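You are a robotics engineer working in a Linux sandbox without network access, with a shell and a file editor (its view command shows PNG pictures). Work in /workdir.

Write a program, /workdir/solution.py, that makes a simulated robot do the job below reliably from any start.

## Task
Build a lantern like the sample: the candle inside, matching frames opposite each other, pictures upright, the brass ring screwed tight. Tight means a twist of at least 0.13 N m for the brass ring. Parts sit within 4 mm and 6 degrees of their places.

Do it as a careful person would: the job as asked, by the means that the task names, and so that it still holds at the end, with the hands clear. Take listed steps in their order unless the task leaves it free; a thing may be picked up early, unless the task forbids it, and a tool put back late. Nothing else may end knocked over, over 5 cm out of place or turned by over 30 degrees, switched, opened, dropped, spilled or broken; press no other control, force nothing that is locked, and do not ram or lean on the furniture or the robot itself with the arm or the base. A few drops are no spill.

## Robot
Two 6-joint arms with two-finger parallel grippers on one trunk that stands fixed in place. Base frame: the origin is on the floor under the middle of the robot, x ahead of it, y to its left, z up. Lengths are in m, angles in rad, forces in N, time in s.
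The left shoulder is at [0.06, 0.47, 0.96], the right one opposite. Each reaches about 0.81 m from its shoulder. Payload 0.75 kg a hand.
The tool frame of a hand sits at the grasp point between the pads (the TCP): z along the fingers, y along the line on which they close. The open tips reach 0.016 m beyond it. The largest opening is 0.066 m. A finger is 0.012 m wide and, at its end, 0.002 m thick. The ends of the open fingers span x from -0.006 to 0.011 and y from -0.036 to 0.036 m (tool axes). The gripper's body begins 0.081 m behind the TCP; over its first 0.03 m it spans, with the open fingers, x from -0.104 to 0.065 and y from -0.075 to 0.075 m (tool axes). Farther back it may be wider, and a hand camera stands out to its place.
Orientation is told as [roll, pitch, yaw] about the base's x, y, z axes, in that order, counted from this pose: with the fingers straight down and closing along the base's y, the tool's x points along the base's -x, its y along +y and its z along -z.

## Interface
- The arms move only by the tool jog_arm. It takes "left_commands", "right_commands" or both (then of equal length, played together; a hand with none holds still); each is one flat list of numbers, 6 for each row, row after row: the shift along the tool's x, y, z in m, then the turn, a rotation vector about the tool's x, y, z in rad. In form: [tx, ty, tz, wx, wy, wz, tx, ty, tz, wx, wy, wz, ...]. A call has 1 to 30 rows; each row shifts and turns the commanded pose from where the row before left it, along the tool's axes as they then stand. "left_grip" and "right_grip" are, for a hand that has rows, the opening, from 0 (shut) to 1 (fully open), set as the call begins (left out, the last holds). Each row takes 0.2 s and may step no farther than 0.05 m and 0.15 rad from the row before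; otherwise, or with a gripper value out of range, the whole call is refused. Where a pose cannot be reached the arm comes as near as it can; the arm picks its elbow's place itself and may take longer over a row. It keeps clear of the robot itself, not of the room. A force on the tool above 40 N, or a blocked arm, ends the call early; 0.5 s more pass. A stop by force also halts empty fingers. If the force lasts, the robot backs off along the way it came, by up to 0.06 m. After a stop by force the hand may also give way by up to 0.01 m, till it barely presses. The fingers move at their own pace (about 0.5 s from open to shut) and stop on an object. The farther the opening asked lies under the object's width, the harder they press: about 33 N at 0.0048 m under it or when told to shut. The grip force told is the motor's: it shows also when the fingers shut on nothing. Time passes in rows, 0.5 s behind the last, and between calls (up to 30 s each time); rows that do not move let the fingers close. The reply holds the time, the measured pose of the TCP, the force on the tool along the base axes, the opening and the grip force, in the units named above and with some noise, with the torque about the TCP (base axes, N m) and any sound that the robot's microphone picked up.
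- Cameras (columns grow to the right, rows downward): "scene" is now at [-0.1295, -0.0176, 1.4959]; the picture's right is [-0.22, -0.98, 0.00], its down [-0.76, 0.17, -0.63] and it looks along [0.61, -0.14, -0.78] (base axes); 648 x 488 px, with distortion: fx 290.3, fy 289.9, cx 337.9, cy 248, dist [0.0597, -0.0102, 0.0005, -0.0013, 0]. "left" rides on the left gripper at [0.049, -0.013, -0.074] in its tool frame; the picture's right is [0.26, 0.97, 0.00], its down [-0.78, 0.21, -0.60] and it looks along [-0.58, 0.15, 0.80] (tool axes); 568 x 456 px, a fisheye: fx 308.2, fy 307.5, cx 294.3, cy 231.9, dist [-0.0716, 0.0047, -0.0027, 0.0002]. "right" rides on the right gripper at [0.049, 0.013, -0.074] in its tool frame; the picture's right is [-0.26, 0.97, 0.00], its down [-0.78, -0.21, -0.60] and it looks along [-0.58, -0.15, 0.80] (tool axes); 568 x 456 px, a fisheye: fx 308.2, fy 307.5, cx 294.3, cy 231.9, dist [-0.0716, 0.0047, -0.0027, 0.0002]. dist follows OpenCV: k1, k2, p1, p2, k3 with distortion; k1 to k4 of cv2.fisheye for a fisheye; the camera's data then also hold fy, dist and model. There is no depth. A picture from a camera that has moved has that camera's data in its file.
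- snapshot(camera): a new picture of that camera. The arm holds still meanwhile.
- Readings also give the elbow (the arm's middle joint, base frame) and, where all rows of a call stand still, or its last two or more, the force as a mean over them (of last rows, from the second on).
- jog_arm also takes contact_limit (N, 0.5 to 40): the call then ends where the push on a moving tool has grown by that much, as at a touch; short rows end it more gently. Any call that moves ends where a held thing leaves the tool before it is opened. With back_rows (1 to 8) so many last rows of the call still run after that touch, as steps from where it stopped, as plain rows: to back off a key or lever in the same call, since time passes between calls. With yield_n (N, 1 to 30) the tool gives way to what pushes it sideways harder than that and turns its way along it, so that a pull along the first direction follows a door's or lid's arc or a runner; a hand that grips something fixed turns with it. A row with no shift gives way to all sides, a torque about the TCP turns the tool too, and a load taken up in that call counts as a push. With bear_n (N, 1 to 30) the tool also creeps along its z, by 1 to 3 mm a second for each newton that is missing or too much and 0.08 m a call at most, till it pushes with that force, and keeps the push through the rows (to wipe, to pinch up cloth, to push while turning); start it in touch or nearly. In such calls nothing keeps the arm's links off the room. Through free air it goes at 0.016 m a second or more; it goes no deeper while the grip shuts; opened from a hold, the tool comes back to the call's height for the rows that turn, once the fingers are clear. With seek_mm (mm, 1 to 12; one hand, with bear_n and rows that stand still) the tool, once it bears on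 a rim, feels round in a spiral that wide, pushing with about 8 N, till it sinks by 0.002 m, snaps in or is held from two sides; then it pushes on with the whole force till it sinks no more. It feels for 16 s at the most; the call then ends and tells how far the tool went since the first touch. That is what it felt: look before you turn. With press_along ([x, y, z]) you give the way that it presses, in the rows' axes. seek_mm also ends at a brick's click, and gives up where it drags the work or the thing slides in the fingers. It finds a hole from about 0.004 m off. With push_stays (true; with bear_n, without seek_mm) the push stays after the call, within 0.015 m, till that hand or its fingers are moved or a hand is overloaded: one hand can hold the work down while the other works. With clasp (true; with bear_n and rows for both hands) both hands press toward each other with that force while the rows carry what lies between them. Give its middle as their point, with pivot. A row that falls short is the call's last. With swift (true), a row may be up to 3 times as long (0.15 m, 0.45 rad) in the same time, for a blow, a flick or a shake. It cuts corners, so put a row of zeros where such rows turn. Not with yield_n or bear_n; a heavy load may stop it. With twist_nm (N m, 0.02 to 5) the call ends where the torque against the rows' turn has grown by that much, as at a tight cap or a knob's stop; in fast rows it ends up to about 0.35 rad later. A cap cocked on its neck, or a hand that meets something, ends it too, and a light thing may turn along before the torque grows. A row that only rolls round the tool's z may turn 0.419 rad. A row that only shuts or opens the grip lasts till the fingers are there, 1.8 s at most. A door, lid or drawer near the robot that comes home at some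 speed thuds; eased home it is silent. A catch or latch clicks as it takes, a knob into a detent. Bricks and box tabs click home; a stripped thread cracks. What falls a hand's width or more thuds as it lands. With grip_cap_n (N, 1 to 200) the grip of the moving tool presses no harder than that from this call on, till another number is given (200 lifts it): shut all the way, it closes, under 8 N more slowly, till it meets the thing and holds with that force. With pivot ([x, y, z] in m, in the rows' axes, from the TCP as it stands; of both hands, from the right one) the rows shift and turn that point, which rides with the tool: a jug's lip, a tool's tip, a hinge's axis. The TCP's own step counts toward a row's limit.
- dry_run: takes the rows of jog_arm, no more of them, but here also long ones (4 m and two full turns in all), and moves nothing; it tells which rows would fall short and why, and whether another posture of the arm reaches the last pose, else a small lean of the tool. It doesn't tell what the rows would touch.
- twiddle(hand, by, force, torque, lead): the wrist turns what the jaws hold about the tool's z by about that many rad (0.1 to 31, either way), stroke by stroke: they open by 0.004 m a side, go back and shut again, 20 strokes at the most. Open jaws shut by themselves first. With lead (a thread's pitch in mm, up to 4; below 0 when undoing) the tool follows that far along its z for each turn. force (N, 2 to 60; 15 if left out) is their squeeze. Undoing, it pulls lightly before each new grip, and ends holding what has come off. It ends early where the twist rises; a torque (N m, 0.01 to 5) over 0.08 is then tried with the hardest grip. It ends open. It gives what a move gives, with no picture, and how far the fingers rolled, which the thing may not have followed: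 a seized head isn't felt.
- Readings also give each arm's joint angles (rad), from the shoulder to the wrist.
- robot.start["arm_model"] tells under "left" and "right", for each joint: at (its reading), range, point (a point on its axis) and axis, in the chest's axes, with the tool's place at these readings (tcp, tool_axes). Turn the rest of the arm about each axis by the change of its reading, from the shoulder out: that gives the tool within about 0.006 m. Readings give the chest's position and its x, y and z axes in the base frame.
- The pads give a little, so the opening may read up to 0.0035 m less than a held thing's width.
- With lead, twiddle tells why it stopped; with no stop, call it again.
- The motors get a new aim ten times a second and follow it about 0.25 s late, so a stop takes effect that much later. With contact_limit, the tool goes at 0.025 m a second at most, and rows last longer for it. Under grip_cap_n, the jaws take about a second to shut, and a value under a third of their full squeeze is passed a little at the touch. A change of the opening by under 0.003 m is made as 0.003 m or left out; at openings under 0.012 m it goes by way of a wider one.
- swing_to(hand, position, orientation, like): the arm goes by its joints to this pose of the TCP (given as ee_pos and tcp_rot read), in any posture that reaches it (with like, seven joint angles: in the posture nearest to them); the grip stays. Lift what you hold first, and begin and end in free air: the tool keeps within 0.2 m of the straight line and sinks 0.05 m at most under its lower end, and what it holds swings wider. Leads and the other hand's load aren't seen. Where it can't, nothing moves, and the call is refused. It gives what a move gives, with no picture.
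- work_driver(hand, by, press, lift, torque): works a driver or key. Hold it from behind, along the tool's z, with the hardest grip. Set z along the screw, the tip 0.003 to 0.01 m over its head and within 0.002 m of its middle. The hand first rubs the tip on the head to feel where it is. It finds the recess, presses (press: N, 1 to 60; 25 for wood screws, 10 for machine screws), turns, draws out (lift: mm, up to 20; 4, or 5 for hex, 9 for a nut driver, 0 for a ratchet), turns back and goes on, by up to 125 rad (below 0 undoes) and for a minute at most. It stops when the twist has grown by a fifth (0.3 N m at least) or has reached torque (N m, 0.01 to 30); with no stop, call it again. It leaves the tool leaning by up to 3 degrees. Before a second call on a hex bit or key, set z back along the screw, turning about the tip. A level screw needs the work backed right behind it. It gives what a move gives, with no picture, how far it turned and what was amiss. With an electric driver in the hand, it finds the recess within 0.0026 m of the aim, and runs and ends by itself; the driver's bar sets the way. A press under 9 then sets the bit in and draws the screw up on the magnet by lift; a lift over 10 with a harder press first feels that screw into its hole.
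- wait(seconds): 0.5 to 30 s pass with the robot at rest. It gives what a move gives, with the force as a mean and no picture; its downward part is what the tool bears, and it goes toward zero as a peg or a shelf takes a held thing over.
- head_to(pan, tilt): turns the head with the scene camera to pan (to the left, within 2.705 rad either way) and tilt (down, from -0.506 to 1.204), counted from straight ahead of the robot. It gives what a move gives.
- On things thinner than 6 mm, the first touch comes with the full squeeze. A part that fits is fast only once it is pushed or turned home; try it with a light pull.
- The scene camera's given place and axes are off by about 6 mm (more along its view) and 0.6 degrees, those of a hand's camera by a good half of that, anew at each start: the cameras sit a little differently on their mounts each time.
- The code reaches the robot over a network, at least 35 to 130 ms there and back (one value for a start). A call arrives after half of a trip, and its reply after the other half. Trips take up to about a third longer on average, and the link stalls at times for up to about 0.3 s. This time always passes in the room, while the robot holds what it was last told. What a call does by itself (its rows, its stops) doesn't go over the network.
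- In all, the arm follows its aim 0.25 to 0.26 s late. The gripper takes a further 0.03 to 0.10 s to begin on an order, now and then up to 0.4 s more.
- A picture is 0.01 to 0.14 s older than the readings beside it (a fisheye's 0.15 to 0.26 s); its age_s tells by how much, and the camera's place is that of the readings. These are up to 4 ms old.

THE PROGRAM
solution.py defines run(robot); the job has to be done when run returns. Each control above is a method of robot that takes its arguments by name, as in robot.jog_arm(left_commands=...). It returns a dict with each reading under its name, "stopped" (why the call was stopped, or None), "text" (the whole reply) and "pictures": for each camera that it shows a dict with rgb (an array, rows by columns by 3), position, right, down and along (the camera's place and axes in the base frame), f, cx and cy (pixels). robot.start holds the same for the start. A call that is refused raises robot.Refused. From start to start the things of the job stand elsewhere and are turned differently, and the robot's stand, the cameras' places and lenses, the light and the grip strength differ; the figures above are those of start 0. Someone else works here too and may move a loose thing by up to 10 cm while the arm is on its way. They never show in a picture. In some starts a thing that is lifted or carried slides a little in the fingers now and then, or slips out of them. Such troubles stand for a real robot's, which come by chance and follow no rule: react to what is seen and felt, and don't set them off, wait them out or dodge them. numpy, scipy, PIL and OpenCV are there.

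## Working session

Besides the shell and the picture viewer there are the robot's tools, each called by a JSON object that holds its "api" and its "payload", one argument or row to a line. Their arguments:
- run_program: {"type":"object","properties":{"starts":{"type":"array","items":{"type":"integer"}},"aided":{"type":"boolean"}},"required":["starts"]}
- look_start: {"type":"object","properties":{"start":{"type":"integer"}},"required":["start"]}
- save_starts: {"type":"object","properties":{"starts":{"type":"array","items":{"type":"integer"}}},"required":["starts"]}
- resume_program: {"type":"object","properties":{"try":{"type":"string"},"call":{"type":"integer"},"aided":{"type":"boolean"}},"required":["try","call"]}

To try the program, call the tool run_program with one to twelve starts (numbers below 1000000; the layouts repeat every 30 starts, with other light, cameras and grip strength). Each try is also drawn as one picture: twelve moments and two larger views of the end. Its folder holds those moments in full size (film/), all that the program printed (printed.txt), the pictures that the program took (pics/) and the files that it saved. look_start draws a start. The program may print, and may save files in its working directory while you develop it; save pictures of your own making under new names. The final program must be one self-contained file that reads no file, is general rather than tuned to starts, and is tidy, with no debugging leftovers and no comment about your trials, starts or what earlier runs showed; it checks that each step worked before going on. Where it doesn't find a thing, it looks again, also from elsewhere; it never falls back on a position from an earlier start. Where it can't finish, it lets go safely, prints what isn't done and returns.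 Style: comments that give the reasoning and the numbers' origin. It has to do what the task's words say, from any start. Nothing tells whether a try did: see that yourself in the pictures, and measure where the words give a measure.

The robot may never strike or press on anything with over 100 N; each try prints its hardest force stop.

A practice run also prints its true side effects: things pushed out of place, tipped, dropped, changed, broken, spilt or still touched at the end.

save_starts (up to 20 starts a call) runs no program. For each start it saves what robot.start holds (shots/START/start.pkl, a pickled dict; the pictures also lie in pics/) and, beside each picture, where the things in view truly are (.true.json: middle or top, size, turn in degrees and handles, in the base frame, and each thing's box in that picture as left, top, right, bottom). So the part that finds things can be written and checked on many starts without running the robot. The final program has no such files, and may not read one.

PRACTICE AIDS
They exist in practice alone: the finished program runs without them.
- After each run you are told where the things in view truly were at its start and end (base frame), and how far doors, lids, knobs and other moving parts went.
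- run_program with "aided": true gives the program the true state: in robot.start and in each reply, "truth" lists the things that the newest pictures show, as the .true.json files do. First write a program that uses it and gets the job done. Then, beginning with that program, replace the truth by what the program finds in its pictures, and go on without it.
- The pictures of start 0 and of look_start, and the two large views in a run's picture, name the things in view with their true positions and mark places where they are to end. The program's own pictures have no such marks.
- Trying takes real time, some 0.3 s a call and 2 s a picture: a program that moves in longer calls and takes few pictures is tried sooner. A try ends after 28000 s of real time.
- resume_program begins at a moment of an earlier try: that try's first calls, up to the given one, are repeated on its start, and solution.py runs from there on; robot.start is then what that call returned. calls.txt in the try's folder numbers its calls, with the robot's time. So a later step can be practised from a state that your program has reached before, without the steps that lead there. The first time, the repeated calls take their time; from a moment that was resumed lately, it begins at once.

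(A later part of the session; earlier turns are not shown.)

View /workdir/tmp/a.png

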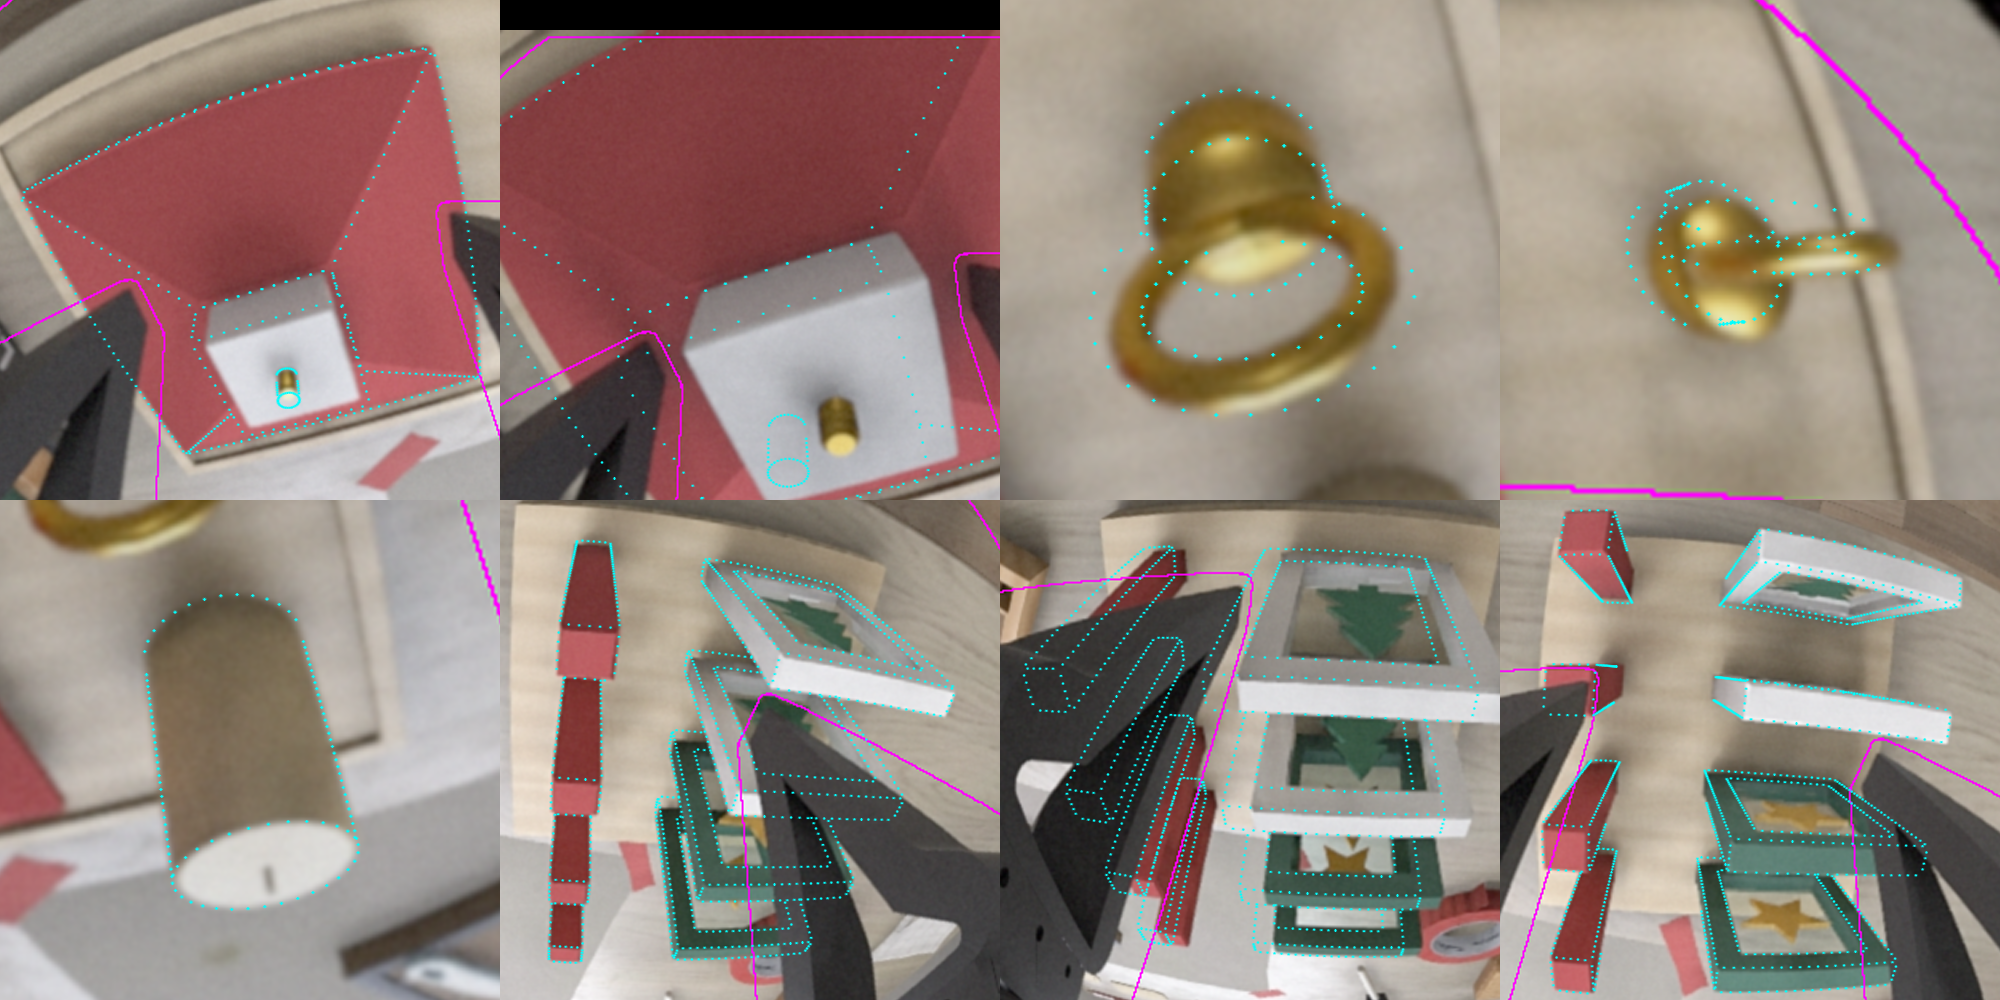

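```bash
cd /workdir; ls; ls dev src; wc -l src/* dev/*
```

```text
__pycache__
dev
pics
runs
shots
solution.py
src
start0
tmp
dev:
dbg.py
e1.py
e2.py
e3.py
e4.py
e5.py
e6.py
fit0.py
kin0.py
m.py
mk.sh
mont.py
off.py
summ.py
vis0.py
xk.py
xlib.py

src:
a_geometry.py
b_arm.py
c_shapes.py
d_vision.py
e_survey.py
   86 src/a_geometry.py
  231 src/b_arm.py
  175 src/c_shapes.py
  290 src/d_vision.py
   62 src/e_survey.py
   16 dev/dbg.py
   23 dev/e1.py
   29 dev/e2.py
   18 dev/e3.py
   22 dev/e4.py
   45 dev/e5.py
   40 dev/e6.py
   50 dev/fit0.py
   27 dev/kin0.py
   11 dev/m.py
    3 dev/mk.sh
   17 dev/mont.py
   43 dev/off.py
   20 dev/summ.py
   34 dev/vis0.py
   24 dev/xk.py
   44 dev/xlib.py
 1310 total
```

```bash
cd /workdir; cat src/a_geometry.py src/b_arm.py
```

```text
import cv2
import numpy as np
from scipy.optimize import least_squares
from scipy.spatial import ConvexHull
from scipy.spatial.transform import Rotation

MM = 0.001
DEG = np.pi / 180
X, Y, Z = np.eye(3)


class Trouble(Exception):
    """A step did not work; the message says what was seen or felt."""


# ---------------------------------------------------------------- geometry
# A pose is a 4 x 4 matrix; a twist is a shift and a rotation vector.

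def shift(x=0.0, y=0.0, z=0.0):
    T = np.eye(4)
    T[:3, 3] = x, y, z
    return T


def turn(vector):
    T = np.eye(4)
    T[:3, :3] = cv2.Rodrigues(np.asarray(vector, float))[0]
    return T


def frame(origin, x, y, z):
    T = shift(*origin)
    T[:3, :3] = np.column_stack([x, y, z])
    return T


def twist(six):
    return shift(*six[:3]) @ turn(six[3:])


def twist_of(T):
    return np.r_[T[:3, 3], Rotation.from_matrix(T[:3, :3]).as_rotvec()]


def inv(T):
    return np.linalg.inv(T)


def carry(T, points):
    return np.asarray(points) @ T[:3, :3].T + T[:3, 3]


def unit(v):
    return v / (np.linalg.norm(v, axis=-1, keepdims=True) + 1e-12)


def norm(v):
    return np.linalg.norm(v, axis=-1)


def wrap(angle, period=2 * np.pi):
    return (angle + period / 2) % period - period / 2


def heading(v):
    return np.arctan2(v[1], v[0])


def level(azimuth):
    return np.array([np.cos(azimuth), np.sin(azimuth), 0.0])


def standing(position, yaw):
    return shift(*position) @ turn(yaw * Z)


def lean_of(T):
    """The angle between a thing's own z and the vertical."""
    return np.arccos(np.clip(T[2, 2], -1, 1))


def pointing(position, azimuth, tilt):
    """A tool pose with level jaws: the fingers point down, tilted towards
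    the azimuth, and the hand's camera is on the side that they come from."""
    return standing(position, azimuth) @ turn((np.pi - tilt) * Y)


# -------------------------------------------------------------------- arms
# Link lengths and joint ranges as robot.start["arm_model"] gives them.
ELBOW = np.array([0.0595, 0.0, 0.3])
FOREARM = 0.3
WRIST_TO_TCP = 0.1998
JOINT_LOW = np.array([-3.054, -1.815, 0.035, -3.054, -1.833, -3.054])
JOINT_HIGH = np.array([3.054, 1.222, 3.107, 3.054, 2.199, 3.054])
STRETCH = 0.598        # shoulder to wrist; the elbow is straight at 0.606
OPENING = 0.066
# Friction leaves each joint anywhere in a dead band round its command. These
# are its half widths (rad), found by stepping single joints back and forth.
# The shoulder's is by far the widest and varies, so it is measured anew.
DEAD_BAND = np.array([2.3, 18, 5, 2, 2.5, 2.5]) * 1e-3


class Arm:
    """One arm, moved in true coordinates.

    Two things lie between a command and the true tool: the dead band of each
    joint, which shows in the readings, and an offset of each joint, which
    shows only in pictures (see Survey). Both are taken out here.
    """

    def __init__(self, link, hand):
        self.link, self.hand = link, hand
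        side = 1 if hand == 'left' else -1
        self.shoulder = np.array([0.06, 0.47 * side, 0.9601])
        self.sense = np.array([-side, 1, 1, -side, 1, -side])
        self.offsets = np.zeros(6)
        self.read(link.robot.start)
        picture = link.robot.start['pictures'][hand]
        self.told_mount = inv(self.fk(self.q)) @ camera_pose(picture)
        self.mount = self.told_mount.copy()
        self.band = DEAD_BAND.copy()
        self.load = None                # the Body in the jaws
        self.resume(self.fk(self.q))

    def resume(self, command):
        """Take up from a commanded pose that the robot has set itself."""
        self.command, self.aim = command, self.ik(command)
        self.goal = self.fk(self.aim + self.offsets)
        self.way = np.zeros(6)          # the edge of its band a joint is at

    def fk(self, q):
        return (shift(*self.shoulder) @ turn(q[0] * Z) @ turn(q[1] * Y)
                @ shift(*ELBOW) @ turn(q[2] * Y) @ shift(z=FOREARM)
                @ turn(q[3] * Z) @ turn(q[4] * Y) @ turn(q[5] * Z)
                @ shift(z=WRIST_TO_TCP))

    def jacobian(self, q, tip=np.eye(4)):
        back = inv(self.fk(q) @ tip)
        return np.column_stack([twist_of(back @ self.fk(q + d) @ tip) / 1e-6
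                                for d in np.eye(6) * 1e-6])

    def wrist(self, T):
        return T[:3, 3] - WRIST_TO_TCP * T[:3, 2]

    def stretch(self, T):
        return norm(self.wrist(T) - self.shoulder)

    def ik(self, T):
        """Joint angles with the elbow up and the wrist bent down."""
        w = self.wrist(T) - self.shoulder
        upper = norm(ELBOW)
        cosine = (w @ w - upper ** 2 - FOREARM ** 2) / (2 * upper * FOREARM)
        bend = np.arccos(np.clip(cosine, -1, 1))
        crank = np.arctan2(ELBOW[0], ELBOW[2])
        rise = np.arctan2(norm(w[:2]), w[2]) - np.arctan2(
            FOREARM * np.sin(bend), upper + FOREARM * np.cos(bend))
        M = (turn(heading(w) * Z) @ turn((rise + bend) * Y)).T @ T
        return np.array([heading(w), rise - crank, bend + crank,
                         np.arctan2(M[1, 2], M[0, 2]),
                         np.arccos(np.clip(M[2, 2], -1, 1)),
                         np.arctan2(M[2, 1], -M[2, 0])])

    def reaches(self, T, spare=0.0):
        """Whether a true pose is in reach, with some metres to spare, and
        clear of the joints' stops and of the straight wrist."""
        q = self.ik(T) - self.offsets
        margin = 0.05 + 5 * spare
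        return (self.stretch(T) < STRETCH - spare and q[2] > 0.42
                and q[4] > 0.15 + margin and abs(q[3]) < 2.0
                and (q > JOINT_LOW + margin).all()
                and (q < JOINT_HIGH - margin).all())

    def read(self, reply):
        # Angles are told to 0.1 degree but the TCP's place to 0.1 mm, so the
        # joints are mended to agree with that place.
        q = np.delete(reply[self.hand + '_joint angles'], 2) * self.sense
        T = self.fk(q)
        J = self.jacobian(q)[:3]
        off = T[:3, :3].T @ (reply[self.hand + '_ee_pos'] - T[:3, 3])
        self.q = q + J.T @ np.linalg.solve(J @ J.T + 0.005 * np.eye(3), off)
        self.width = reply[self.hand + '_gripper_width']
        self.squeeze = reply[self.hand + '_finger_force']
        self.torque = np.array(reply[self.hand + '_ft_torque'])

    def tool(self):
        return self.fk(self.q + self.offsets)

    def swing(self, T):
        """Go by the joints. This also ties the command to a known pose."""
        rpy = Rotation.from_matrix(T[:3, :3] @ np.diag([-1, 1, -1]))
        self.link.call('swing_to', hand=self.hand, position=T[:3, 3].tolist(),
                       orientation=rpy.as_euler('xyz').tolist())
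        self.resume(T)

    def line(self, start, goal, step):
        """Poses from start to goal, or None if one is out of reach. The wrist
        goes straight, since that line never leaves the ball of reach."""
        spin = twist_of(inv(start) @ goal)[3:]
        length = norm(goal[:3, 3] - start[:3, 3])
        a, b = self.wrist(start), self.wrist(goal)
        spins = [spin]
        if norm(spin) > 1.5:            # the wrist's stop may be in the way
            spins.append(spin - 2 * np.pi * unit(spin))
        for spin in spins:
            count = int(np.ceil(max(length, norm(spin) / 4, 1e-6) / step))
            poses = []
            for s in np.arange(1, count + 1) / count:
                T = start @ turn(s * spin)
                T[:3, 3] = a + s * (b - a) + WRIST_TO_TCP * T[:3, 2]
                poses.append(T)
            joints = np.array([self.ik(T) for T in [start] + poses])
            if (abs(np.diff(joints, axis=0)).max() < 0.7
                    and all(self.reaches(T, -3 * MM) for T in poses[1:])
                    and self.reaches(goal, -3 * MM)):
                return poses
        return None

    def play(self, commands, **options):
        """Send commanded poses as rows; True if they all ran."""
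        rows = []
        for T in commands:
            six = twist_of(inv(self.command) @ T)
            count = int(max(norm(six[:3]) / 0.048, norm(six[3:]) / 0.14)) + 1
            start = self.command
            for s in np.arange(1, count + 1) / count:
                ahead = start @ twist(s * six)
                rows.append(twist_of(inv(self.command) @ ahead))
                self.command = ahead
        for first in range(0, len(rows), 30):
            options[self.hand + '_commands'] = np.ravel(
                rows[first:first + 30]).tolist()
            reply = self.link.call('jog_arm', **options)
            if reply['stopped'] or 'pose is now the measured' in reply['text']:
                self.resume(self.fk(self.q))
                return False
        return True

    def drive(self, steps, rest):
        """Turn the joints step by step, then rest for some rows. The command
        of a joint that reverses first jumps across its dead band."""
        commands = []
        for step in steps:
            way = np.where(abs(step) > 1e-4, np.sign(step), self.way)
            self.aim = self.aim + (way - self.way) * self.band
            if not commands and (way != self.way).any():
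                commands.append(self.fk(self.aim))
            self.way, self.aim = way, self.aim + step
            commands.append(self.fk(self.aim))
        if not self.play(commands + commands[-1:] * rest):
            raise Trouble(f'the {self.hand} arm was stopped on its way')

    def move(self, *goals, step=0.03, rest=0):
        """Go through true poses, by so many metres a row. The way counts from
        the last goal: a goal beyond a contact is thus a gentle push, of about
        0.4 N a millimetre."""
        poses = [self.goal]
        for goal in goals:
            leg = self.line(poses[-1], goal, step)
            if leg is None:
                raise Trouble(f'a pose is out of reach of the {self.hand} arm')
            poses += leg
        self.goal = poses[-1]
        self.drive(np.diff([self.ik(T) for T in poses], axis=0), rest)

    def settle(self, tolerance=1 * MM, tip=np.eye(4)):
        """Trim the joints, in free air, till a point that rides with the tool
        is at its goal. Each row scatters the tool by about 0.5 mm and 0.2
        degree, so turns count lightly and slight joint errors are left."""
        weight = np.array([1, 1, 1, 0.1, 0.1, 0.1])
        for _ in range(4):
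            off = weight * twist_of(inv(self.tool() @ tip) @ self.goal @ tip)
            if norm(off) < tolerance:
                break
            J = weight[:, None] * self.jacobian(self.q, tip)
            for _ in range(2):
                step = np.linalg.solve(J.T @ J + 6e-4 * np.eye(6), J.T @ off)
                J = J * (abs(step) * norm(J.T) > tolerance / 3)
            step = np.clip(step * (norm(J.T) > 0), -0.025, 0.025)
            self.drive([step], rest=2)

    def measure_band(self):
        """Go up and down again, and compare how the shoulder trails."""
        trail = []
        for rise in (0.03, -0.03):
            self.move(shift(z=rise) @ self.goal, step=0.01, rest=2)
            trail.append(self.q[1] - self.aim[1])
        self.band[1] = np.clip((trail[0] - trail[1]) / 2, 0.005, 0.035)

    def grip(self, width, force=200):
        """Set the jaws' opening (m); 0 shuts them on what is between."""
        self.play([self.command], grip_cap_n=force,
                  **{self.hand + '_grip': float(min(width / OPENING, 1))})


def camera_pose(picture):
    T = frame(picture['position'], picture['right'], picture['down'],
              picture['along'])
    return twist(twist_of(T))


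class Link:
    """The robot, with the arms' readings kept up to date."""

    def __init__(self, robot):
        self.robot = robot
        self.arms = [Arm(self, 'left'), Arm(self, 'right')]

    def call(self, name, **arguments):
        try:
            reply = getattr(self.robot, name)(**arguments)
        except self.robot.Refused as refusal:
            raise Trouble(f'{name} was refused: {refusal}') from None
        if 'left_ee_pos' in reply:
            for arm in self.arms:
                arm.read(reply)
        return reply
```

```bash
cd /workdir; cat src/c_shapes.py src/d_vision.py
```

```text
# ------------------------------------------------------------------ shapes

def box(length, width, low, high, x=0.0, y=0.0):
    return [(x + i * length / 2, y + j * width / 2, z)
            for i in (-1, 1) for j in (-1, 1) for z in (low, high)]


class Shape:
    """A rigid model: convex solids, which hide and block, and points along
    its edges, which are sought in pictures. Each point has the way its edge
    runs, the normals of the two faces that meet there, and a colour. A point
    with a radius lies on the centre line of a round part instead."""

    def __init__(self):
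        self.solids, self.corners, self.colours = [], [], []
        self.points = np.zeros((0, 13))

    def point(self, at, along, first, second, colour, radius=0.0):
        self.points = np.vstack([self.points,
                                 np.r_[at, along, first, second, radius]])
        self.colours.append(colour)

    def edge(self, a, b, first, second, colour, radius=0.0, pitch=4 * MM):
        a, b = np.array(a), np.array(b)
        inset = 2.5 * MM / norm(b - a)          # blur rounds the corners off
        for s in np.linspace(inset, 1 - inset, int(norm(b - a) / pitch) + 1):
            self.point(a + s * (b - a), unit(b - a), first, second, colour,
                       radius)

    def solid(self, corners, colour=None):
        hull = ConvexHull(corners)
        self.corners.append(np.array(corners))
        self.solids.append(np.unique(hull.equations.round(6), axis=0))
        normals = hull.equations[:, :3]
        for i, others in enumerate(hull.neighbors if colour else []):
            for k, j in enumerate(others):
                if i < j and normals[i] @ normals[j] < 0.99:
                    a, b = hull.points[np.delete(hull.simplices[i], k)]
                    if norm(b - a) > 7 * MM:
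                        self.edge(a, b, normals[i], normals[j], colour)
        return self

    def hole(self, T, length, width, colour):
        """The rim of an oblong hole in the face that is T's x-y plane."""
        corners = carry(T, [(i * length / 2, j * width / 2, 0) for i, j in
                            ((-1, -1), (1, -1), (1, 1), (-1, 1))])
        for a, b in zip(corners, np.roll(corners, -1, axis=0)):
            self.edge(a, b, T[:3, 2], np.cross(T[:3, 2], unit(b - a)), colour)

    def rim(self, radius, z, face, outward, colour):
        for angle in np.arange(32) * np.pi / 16:
            out = level(angle)
            self.point(radius * out + z * Z, np.cross(Z, out), face * Z,
                       outward * out, colour)

    def cylinder(self, radius, low, high, colour):
        self.solid([radius * level(angle) + z * Z for z in (low, high)
                    for angle in np.arange(12) * np.pi / 6])
        self.rim(radius, low, -1, 1, colour)
        self.rim(radius, high, 1, 1, colour)
        for side in (-1, 1):
            self.edge(low * Z, high * Z, Z, Z, colour, side * radius, 2 * MM)
        return self

    def add(self, other, T):
        self.corners += [carry(T, c) for c in other.corners]
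        self.solids += [planes @ inv(T) for planes in other.solids]
        points = other.points.copy()
        for k in range(0, 12, 3):
            points[:, k:k + 3] = points[:, k:k + 3] @ T[:3, :3].T
        points[:, :3] += T[:3, 3]
        self.points = np.vstack([self.points, points])
        self.colours += other.colours
        return self


class Body:
    """A shape at a pose. Its doubt is the spread of the twist, in its own
    axes, by which that pose may be wrong."""

    def __init__(self, name, shape, T, doubt=None):
        self.name, self.shape, self.T = name, shape, T
        self.doubt = doubt
        self.support = 0.0      # the share of its edges that a fit has found
        self.seen = 0           # the edge points that were in view


# The parts' measures (m), taken from close pictures. Each has its origin in
# the middle of its underside.
TABLE = 0.75
BASE_SIDE, BASE_HIGH = 0.136, 0.026
HOLES_AT, HOLE_DEEP = 0.050, 0.018      # sockets and slots, from the middle
POST_SIDE, POST_LONG = 0.016, 0.116
FRAME_WIDE, FRAME_THICK, FRAME_LONG = 0.076, 0.012, 0.114
CANDLE_RADIUS, CANDLE_LONG = 0.019, 0.060
WINDOW, WINDOW_AT = (0.056, 0.086), 0.061
CAP_SIDE, CAP_TOP, STUD_TOP = 0.042, 0.056, 0.066
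NUT_RADIUS, NUT_HIGH = 0.012, 0.013
EYE_AT, EYE_RADIUS, WIRE_RADIUS = 0.029, 0.016, 0.003
QUARTERS = [turn(k * np.pi / 2 * Z) for k in range(4)]


def base_shape():
    shape = Shape().solid(box(BASE_SIDE, BASE_SIDE, 0, BASE_HIGH), 'wood')
    for quarter in QUARTERS:
        shape.hole(quarter @ shift(HOLES_AT, HOLES_AT, BASE_HIGH),
                   0.0167, 0.0167, 'wood')
        shape.hole(quarter @ shift(0, HOLES_AT, BASE_HIGH),
                   0.0767, 0.0127, 'wood')
    shape.rim(0.0196, BASE_HIGH, 1, -1, 'wood')
    return shape


def frame_shape(colour):
    shape = Shape().solid(box(FRAME_WIDE, FRAME_THICK, 0, FRAME_LONG), colour)
    for side in (-1, 1):
        shape.hole(shift(0, side * FRAME_THICK / 2, WINDOW_AT)
                   @ turn(-side * np.pi / 2 * X), *WINDOW, colour)
    return shape


def roof_shape():
    shape = Shape().solid(box(0.146, 0.146, 0.008, 0.011)
                          + box(CAP_SIDE, CAP_SIDE, 0.040, 0.040), 'red')
    shape.solid(box(0.136, 0.136, 0, 0.008), 'red')
    shape.solid(box(CAP_SIDE, CAP_SIDE, 0.040, CAP_TOP), 'white')
    return shape.cylinder(0.003, CAP_TOP, STUD_TOP, 'brass')


def ring_shape():
    """An eye nut: the eye stands on the nut, in the x-z plane."""
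    shape = Shape().cylinder(NUT_RADIUS, 0, NUT_HIGH, 'brass')
    for angle in np.linspace(-70, 250, 28) * DEG:
        out = np.array([np.cos(angle), 0, np.sin(angle)])
        for side in (-1, 1):
            shape.point(EYE_AT * Z + EYE_RADIUS * out, np.cross(Y, out), Z, Z,
                        'brass', side * WIRE_RADIUS)
    shape.corners.append(np.array(box(0.036, 0.006, NUT_HIGH, 0.048)))
    return shape


def finger_shape(width):
    """The fingers in the tool frame, so far apart. Their measures (mm), and
    those of the rest of the hand, are from the other hand's pictures."""
    shape = Shape()
    for side in (-1, 1):
        shape.solid([(x * MM, side * (width / 2 + y * MM), z * MM)
                     for xs, ys, z in (((-4, 9), (0, 2), 16),
                                       ((-23, 27), (1, 25), -42),
                                       ((-17, 21), (3, 27), -81))
                     for x in xs for y in ys])
    return shape


def hand_shape(width):
    """The fingers with the rail, the camera, the bracket and the wrist."""
    shape = finger_shape(width)
    for length, wide, low, high, x in ((58, 146, -102, -81, -1),
                                       (28, 52, -88, -66, 52),
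                                       (80, 50, -137, -95, -70),
                                       (66, 66, -225, -102, 0)):
        shape.solid(np.array(box(length, wide, low, high, x)) * MM)
    return shape


BASE, ROOF, RING = base_shape(), roof_shape(), ring_shape()
POST = Shape().solid(box(POST_SIDE, POST_SIDE, 0, POST_LONG), 'red')
FRAMES = {colour: frame_shape(colour) for colour in ('white', 'green')}
CANDLE = Shape().cylinder(CANDLE_RADIUS, 0, CANDLE_LONG, 'cream')
BOARD = Shape().solid(box(0.19, 0.21, 0, 0.018))
# The board's x runs from the frames to the posts, its y along their rows.
POST_PLACES = [shift(0.068, k * 0.052, 0.007) for k in (-1.5, -0.5, 0.5, 1.5)]
FRAME_PLACES = [shift(-0.093) @ place for place in POST_PLACES]


# ------------------------------------------------------------------ seeing

def soft(x):
    return 0.5 + 0.5 * np.tanh(x)


class View:
    """A hand camera's picture, with the pose that it was taken from."""

    def __init__(self, picture, T, doubt):
        self.T, self.doubt = T, doubt
        self.focal = np.array([picture['f'], picture['fy']], np.float32)
        self.centre = np.array([picture['cx'], picture['cy']], np.float32)
        self.lens = [float(k) for k in picture['dist']]
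        self.rgb = cv2.GaussianBlur(picture['rgb'].astype(np.float32) + 6,
                                    (0, 0), 0.6)
        rows, columns = np.indices(self.rgb.shape[:2])
        # The fisheye's picture ends in a circle of some 290 px.
        self.free = (np.hypot(columns - self.centre[0], rows - self.centre[1])
                     < 280).astype(np.uint8)
        self.free[:4] = self.free[-4:] = self.free[:, :4] = self.free[:, -4:] = 0
        self.likes, self.maps = {}, {}

    def project(self, P):
        """Pixels of points in the camera's axes (OpenCV's fisheye model)."""
        r = np.hypot(P[..., 0], P[..., 1]) + 1e-9
        angle = np.minimum(np.arctan2(r, P[..., 2]), 1.5)
        a2, k = angle * angle, self.lens
        bent = angle * (1 + a2 * (k[0] + a2 * (k[1] + a2 * (k[2] + a2 * k[3]))))
        return P[..., :2] * (bent / r)[..., None] * self.focal + self.centre

    def index(self, pixels):
        high, wide = self.free.shape
        return ((pixels[..., 1] + 0.5).astype(np.int32).clip(0, high - 1),
                (pixels[..., 0] + 0.5).astype(np.int32).clip(0, wide - 1))

    def blank(self, shape, T):
        """Leave out the part of the picture that a shape covers."""
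        for corners in shape.corners:
            P = carry(inv(self.T) @ T, corners)
            P = np.vstack([(P[:, None] * s + P * (1 - s)).reshape(-1, 3)
                           for s in (0.15, 0.3, 0.5)])
            P = P[P[:, 2] > 0.3 * norm(P)]
            if len(P):
                outline = cv2.convexHull(self.project(P).astype(np.int32))
                cv2.fillConvexPoly(self.free, outline, 0)
                cv2.polylines(self.free, [outline], True, 0, 9)

    def like(self, colour):
        """How much each pixel looks like a colour, from 0 to 1. Ratios of the
        channels are used, since light and exposure vary; the limits lie
        midway between the parts' colours and those of their surroundings."""
        if colour not in self.likes:
            r, g, b = cv2.split(cv2.log(self.rgb))
            rg, gb = r - g, g - b
            if colour == 'red':
                like = soft((rg - 0.62) / 0.2)
            elif colour == 'green':
                like = soft((-rg - 0.2) / 0.15)
            elif colour == 'brass':
                like = soft((gb - 0.85) / 0.25) * soft((0.6 - rg) / 0.15)
            elif colour == 'white':
                like = soft((0.3 - abs(rg + gb)) / 0.12) * soft((g - 4) / 0.3)
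            elif colour == 'cream':
                like = soft((0.4 - abs(rg)) / 0.1) * soft((g - 3.7) / 0.3)
            else:       # the base's wood, which is brighter than its holes
                like = (soft((rg + gb - 0.35) / 0.15) * soft((0.7 - rg) / 0.15)
                        * soft((r - cv2.blur(r, (13, 13))) / 0.06 + 0.5))
            self.likes[colour] = like.astype(np.float32)
        return self.likes[colour]

    def edge_maps(self, colour):
        """For 12 outward directions, how near each pixel is to such an edge
        of that colour. They serve the coarse search."""
        if colour not in self.maps:
            like, size = self.like(colour), self.free.shape[::-1]
            smooth = cv2.GaussianBlur(self.rgb, (0, 0), 0.8)
            bright = smooth.mean(axis=2) + 20
            dx = cv2.Sobel(smooth, cv2.CV_32F, 1, 0) / 4
            dy = cv2.Sobel(smooth, cv2.CV_32F, 0, 1) / 4
            maps = []
            for angle in np.arange(12) * np.pi / 6:
                c, s = float(np.cos(angle)), float(np.sin(angle))
                across = cv2.transform(abs(dx * c + dy * s)
                                       - 0.6 * abs(dy * c - dx * s),
                                       np.ones((1, 3)) / 2)
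                inner, outer = [cv2.warpAffine(
                    like, np.array([[1, 0, k * c], [0, 1, k * s]]), size)
                    for k in (2, -2)]
                weight = edge_weight(across.clip(0) / bright, inner, outer)
                weight = cv2.dilate(weight * self.free, np.ones((3, 3)))
                maps.append(cv2.GaussianBlur(weight, (0, 0), 1.5))
            self.maps[colour] = np.array(maps)
        return self.maps[colour]

    def outline(self, shape, T, others=(), every=1):
        """The edge points of a shape that should show from here: their places
        in its own axes, pixels, outward normals in the picture and colours."""
        points = shape.points[::every]
        P, along, first, second = (points[:, k:k + 3] for k in (0, 3, 6, 9))
        radius = points[:, 12:]
        eye = carry(inv(T), self.T[:3, 3])
        sight = unit(eye - P)
        facing = np.column_stack([(first * sight).sum(1),
                                  (second * sight).sum(1)])
        # Outward is away from the face that is turned most to the camera,
        # and always away from a top face.
        own = (facing[:, 0] > facing[:, 1]) | ((first[:, 2] > 0.99)
                                               & (facing[:, 0] > 0.1))
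        out = np.where(own[:, None], second, first)
        out -= (out * first).sum(1)[:, None] * first * own[:, None]
        out -= (out * second).sum(1)[:, None] * second * ~own[:, None]
        side = unit(np.cross(along, sight))
        slope = radius / norm(eye - P)[:, None]
        P = P + radius * (side * np.sqrt(1 - slope ** 2) + sight * slope)
        out = np.where(radius != 0, side * np.sign(radius), out)
        shown = np.where(radius[:, 0] != 0, abs((along * sight).sum(1)) < 0.96,
                         facing.max(1) > 0.1)
        shown &= ~hidden(shape, eye, P)
        for other in others:
            to_other = inv(other.T) @ T
            shown &= ~hidden(other.shape, carry(to_other, eye),
                             carry(to_other, P))
        to_camera = inv(self.T) @ T
        pixels, ahead, beside = (self.project(carry(to_camera, P + 1e-4 * d))
                                 for d in (0, along, out))
        normals = unit(ahead - pixels)[:, ::-1] * [-1, 1]
        normals *= np.sign(((beside - pixels) * normals).sum(1))[:, None]
        colours = np.array(shape.colours[::every])
        return P[shown], pixels[shown], normals[shown], colours[shown]

    def edges_across(self, pixels, normals, colours, reach):
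        """Where edges cross each normal within reach (px), and their worth."""
        steps = np.arange(-reach - 2, reach + 2.1, 0.5)
        line = pixels[:, None] + normals[:, None] * steps[:, None]
        sideways = normals[:, None, ::-1] * [-1.3, 1.3]

        def sample(picture):
            return sum(cv2.remap(picture, (line + k * sideways).astype(np.float32),
                                 None, cv2.INTER_CUBIC) for k in (-1, 0, 1)) / 3

        rgb, like = sample(self.rgb), np.zeros(line.shape[:2])
        for colour in set(colours):
            like[colours == colour] = sample(self.like(colour))[colours == colour]
        rise = norm(rgb[:, 4:] - rgb[:, :-4])
        before, peak, after = rise[:, 1:-3], rise[:, 2:-2], rise[:, 3:-1]
        at = steps[4:-4] + 0.25 * (before - after) / np.minimum(
            before - 2 * peak + after, -1e-6)
        worth = edge_weight(peak / (rgb[:, 4:-4].mean(axis=2) + 20),
                            like[:, :-8], like[:, 8:])
        worth *= ((peak >= before) & (peak > after)
                  & self.free[self.index(line[:, 4:-4])].astype(bool))
        return at.clip(-reach - 1, reach + 1), worth.clip(0)


def edge_weight(contrast, inner, outer):
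    """An edge counts if it stands out of the grain and has the part's colour
    inside, and the more if it has another colour outside."""
    square = contrast * contrast
    return square / (square + 0.012) * inner * (1 - 0.6 * outer)


def hidden(shape, eye, points):
    """Which points lie behind one of a shape's solids, seen from the eye."""
    result = np.zeros(len(points), bool)
    for planes in shape.solids:
        start = planes[:, :3] @ eye + planes[:, 3] + 0.3 * MM
        rate = (points - eye) @ planes[:, :3].T + 1e-12
        s = -start / rate
        result |= (np.where(rate < 0, s, 0).max(1).clip(0)
                   < np.where(rate > 0, s, 1).min(1).clip(None, 1))
    return result


def sliding(P, gradients):
    """How pixels move along their normals with a twist of the points."""
    return np.hstack([gradients, np.cross(P, gradients)])


def fit(views, bodies, others=(), reach=6):
    """Move bodies and cameras, within their doubts, till the bodies' edges lie
    on the pictures' edges. Each point is drawn to all edges near it, by their
    worth, and "near" shrinks round by round, so that a wrong edge next to the
    right one does no harm. Returns the covariance of the twists."""
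    movers = list(bodies) + list(views)
    starts = [mover.T for mover in movers]
    prior = 1 / np.concatenate([mover.doubt for mover in movers]) ** 2
    for reach in (reach, max(reach / 2, 3), 2, 2):
        blocks = []
        for v, view in enumerate(views, len(bodies)):
            for b, body in enumerate(bodies):
                rest = [o for o in (*bodies, *others) if o is not body]
                found = view.outline(body.shape, body.T, rest)
                free = view.free[view.index(found[1])] > 0
                if not free.any():
                    continue
                P, pixels, normals, colours = (a[free] for a in found)
                to_camera = inv(view.T) @ body.T
                C = carry(to_camera, P)
                G = np.column_stack([((view.project(C + d) - pixels) * normals)
                                     .sum(1) / 1e-6 for d in np.eye(3) * 1e-6])
                J = np.zeros((len(P), len(prior)))
                J[:, 6 * b:6 * b + 6] = sliding(P, G @ to_camera[:3, :3])
                J[:, 6 * v:6 * v + 6] = -sliding(C, G)
                blocks.append((J, np.full(len(P), b), *view.edges_across(
                    pixels, normals, colours, reach)))
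        if not blocks:
            raise Trouble(f'the {bodies[0].name} is not in view')
        J, owner, at, worth = (np.concatenate(a) for a in zip(*blocks))
        done = np.concatenate([twist_of(inv(start) @ mover.T)
                               for start, mover in zip(starts, movers)])
        x = np.zeros(len(prior))
        for near in np.geomspace(reach / 2, max(reach / 5, 0.6), 8):
            pull = worth * np.exp(-0.5 * ((at - (J @ x)[:, None]) / near) ** 2)
            total = pull.sum(1) + 1e-9
            weight = total / (total + 0.15) / max(near, 1)
            H = J.T @ (J * weight[:, None]) + np.diag(prior)
            x = np.linalg.solve(
                H, J.T @ (weight * (pull * at).sum(1) / total) - prior * done)
        for mover, six in zip(movers, x.reshape(-1, 6)):
            mover.T = mover.T @ twist(six)
    for b, body in enumerate(bodies):
        body.seen = int((owner == b).sum())
        body.support = (total[owner == b] / 0.2).clip(0, 1).sum() / max(body.seen, 1)
    return np.linalg.inv(H)


def scan(views, shape, rest, span, yaws, others=(), count=4):
    """The likeliest poses of a shape that is shifted on the table by up to
    span from the pose `rest` and turned by one of the yaws."""
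    step = 0.01 * norm(rest[:3, 3] - views[0].T[:3, 3])     # about 3 px
    tile = min(span, 0.04)
    ticks = np.arange(-tile, tile + step / 2, step)
    grid = np.array([(x, y, 0) for x in ticks for y in ticks])
    tiles = int(np.ceil(span / tile - 0.01))
    middles = (2 * np.arange(tiles) - tiles + 1) * tile
    every = len(shape.points) // 250 + 1
    found = []
    for middle in [(x, y) for x in middles for y in middles]:
        for yaw in yaws:
            T = standing(rest[:3, 3] + np.r_[middle, 0], yaw) @ shift(
                *-rest[:3, 3]) @ rest
            score, shown = np.zeros(len(grid)), np.zeros(len(grid))
            for view in views:
                P, _, normals, colours = view.outline(shape, T, others, every)
                index = view.index(view.project(
                    carry(inv(view.T) @ T, P).astype(np.float32)[:, None]
                    + (grid @ view.T[:3, :3]).astype(np.float32)))
                way = np.round(heading(normals.T) * 6 / np.pi).astype(int) % 12
                for colour in set(colours):
                    mine = colours == colour
                    score += view.edge_maps(colour)[
                        way[mine, None], index[0][mine], index[1][mine]].sum(0)
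                shown += 0.7 * view.free[index].sum(0) + 0.3 * len(P)
            score /= shown + 10
            found.append((score.max(), shift(*grid[score.argmax()]) @ T))
    best = []
    for _, T in sorted(found, key=lambda f: -f[0]):
        if len(best) < count and all(
                norm(twist_of(inv(B) @ T) * [1, 1, 1, 0.03, 0.03, 0.03]) > 0.012
                for B in best):
            best.append(T)
    return best


def find(views, body, span, yaws, others=(), reach=6):
    """Scan for a body round its pose, fit the likeliest poses and keep the
    best. Returns the fit's covariance."""
    cameras = [view.T for view in views]
    trials = []
    for T in scan(views, body.shape, body.T, span, yaws, others):
        body.T = T
        try:
            cov = fit(views, [body], others, reach)
            trials.append((body.support * body.seen / (body.seen + 30),
                           body.T, body.support, body.seen, cov,
                           [view.T for view in views]))
        except Trouble:
            pass
        for view, T in zip(views, cameras):
            view.T = T
    if not trials:
        raise Trouble(f'the {body.name} is not in view')
    _, body.T, body.support, body.seen, cov, cameras = max(
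        trials, key=lambda trial: trial[0])
    for view, T in zip(views, cameras):
        view.T = T
    return cov
```

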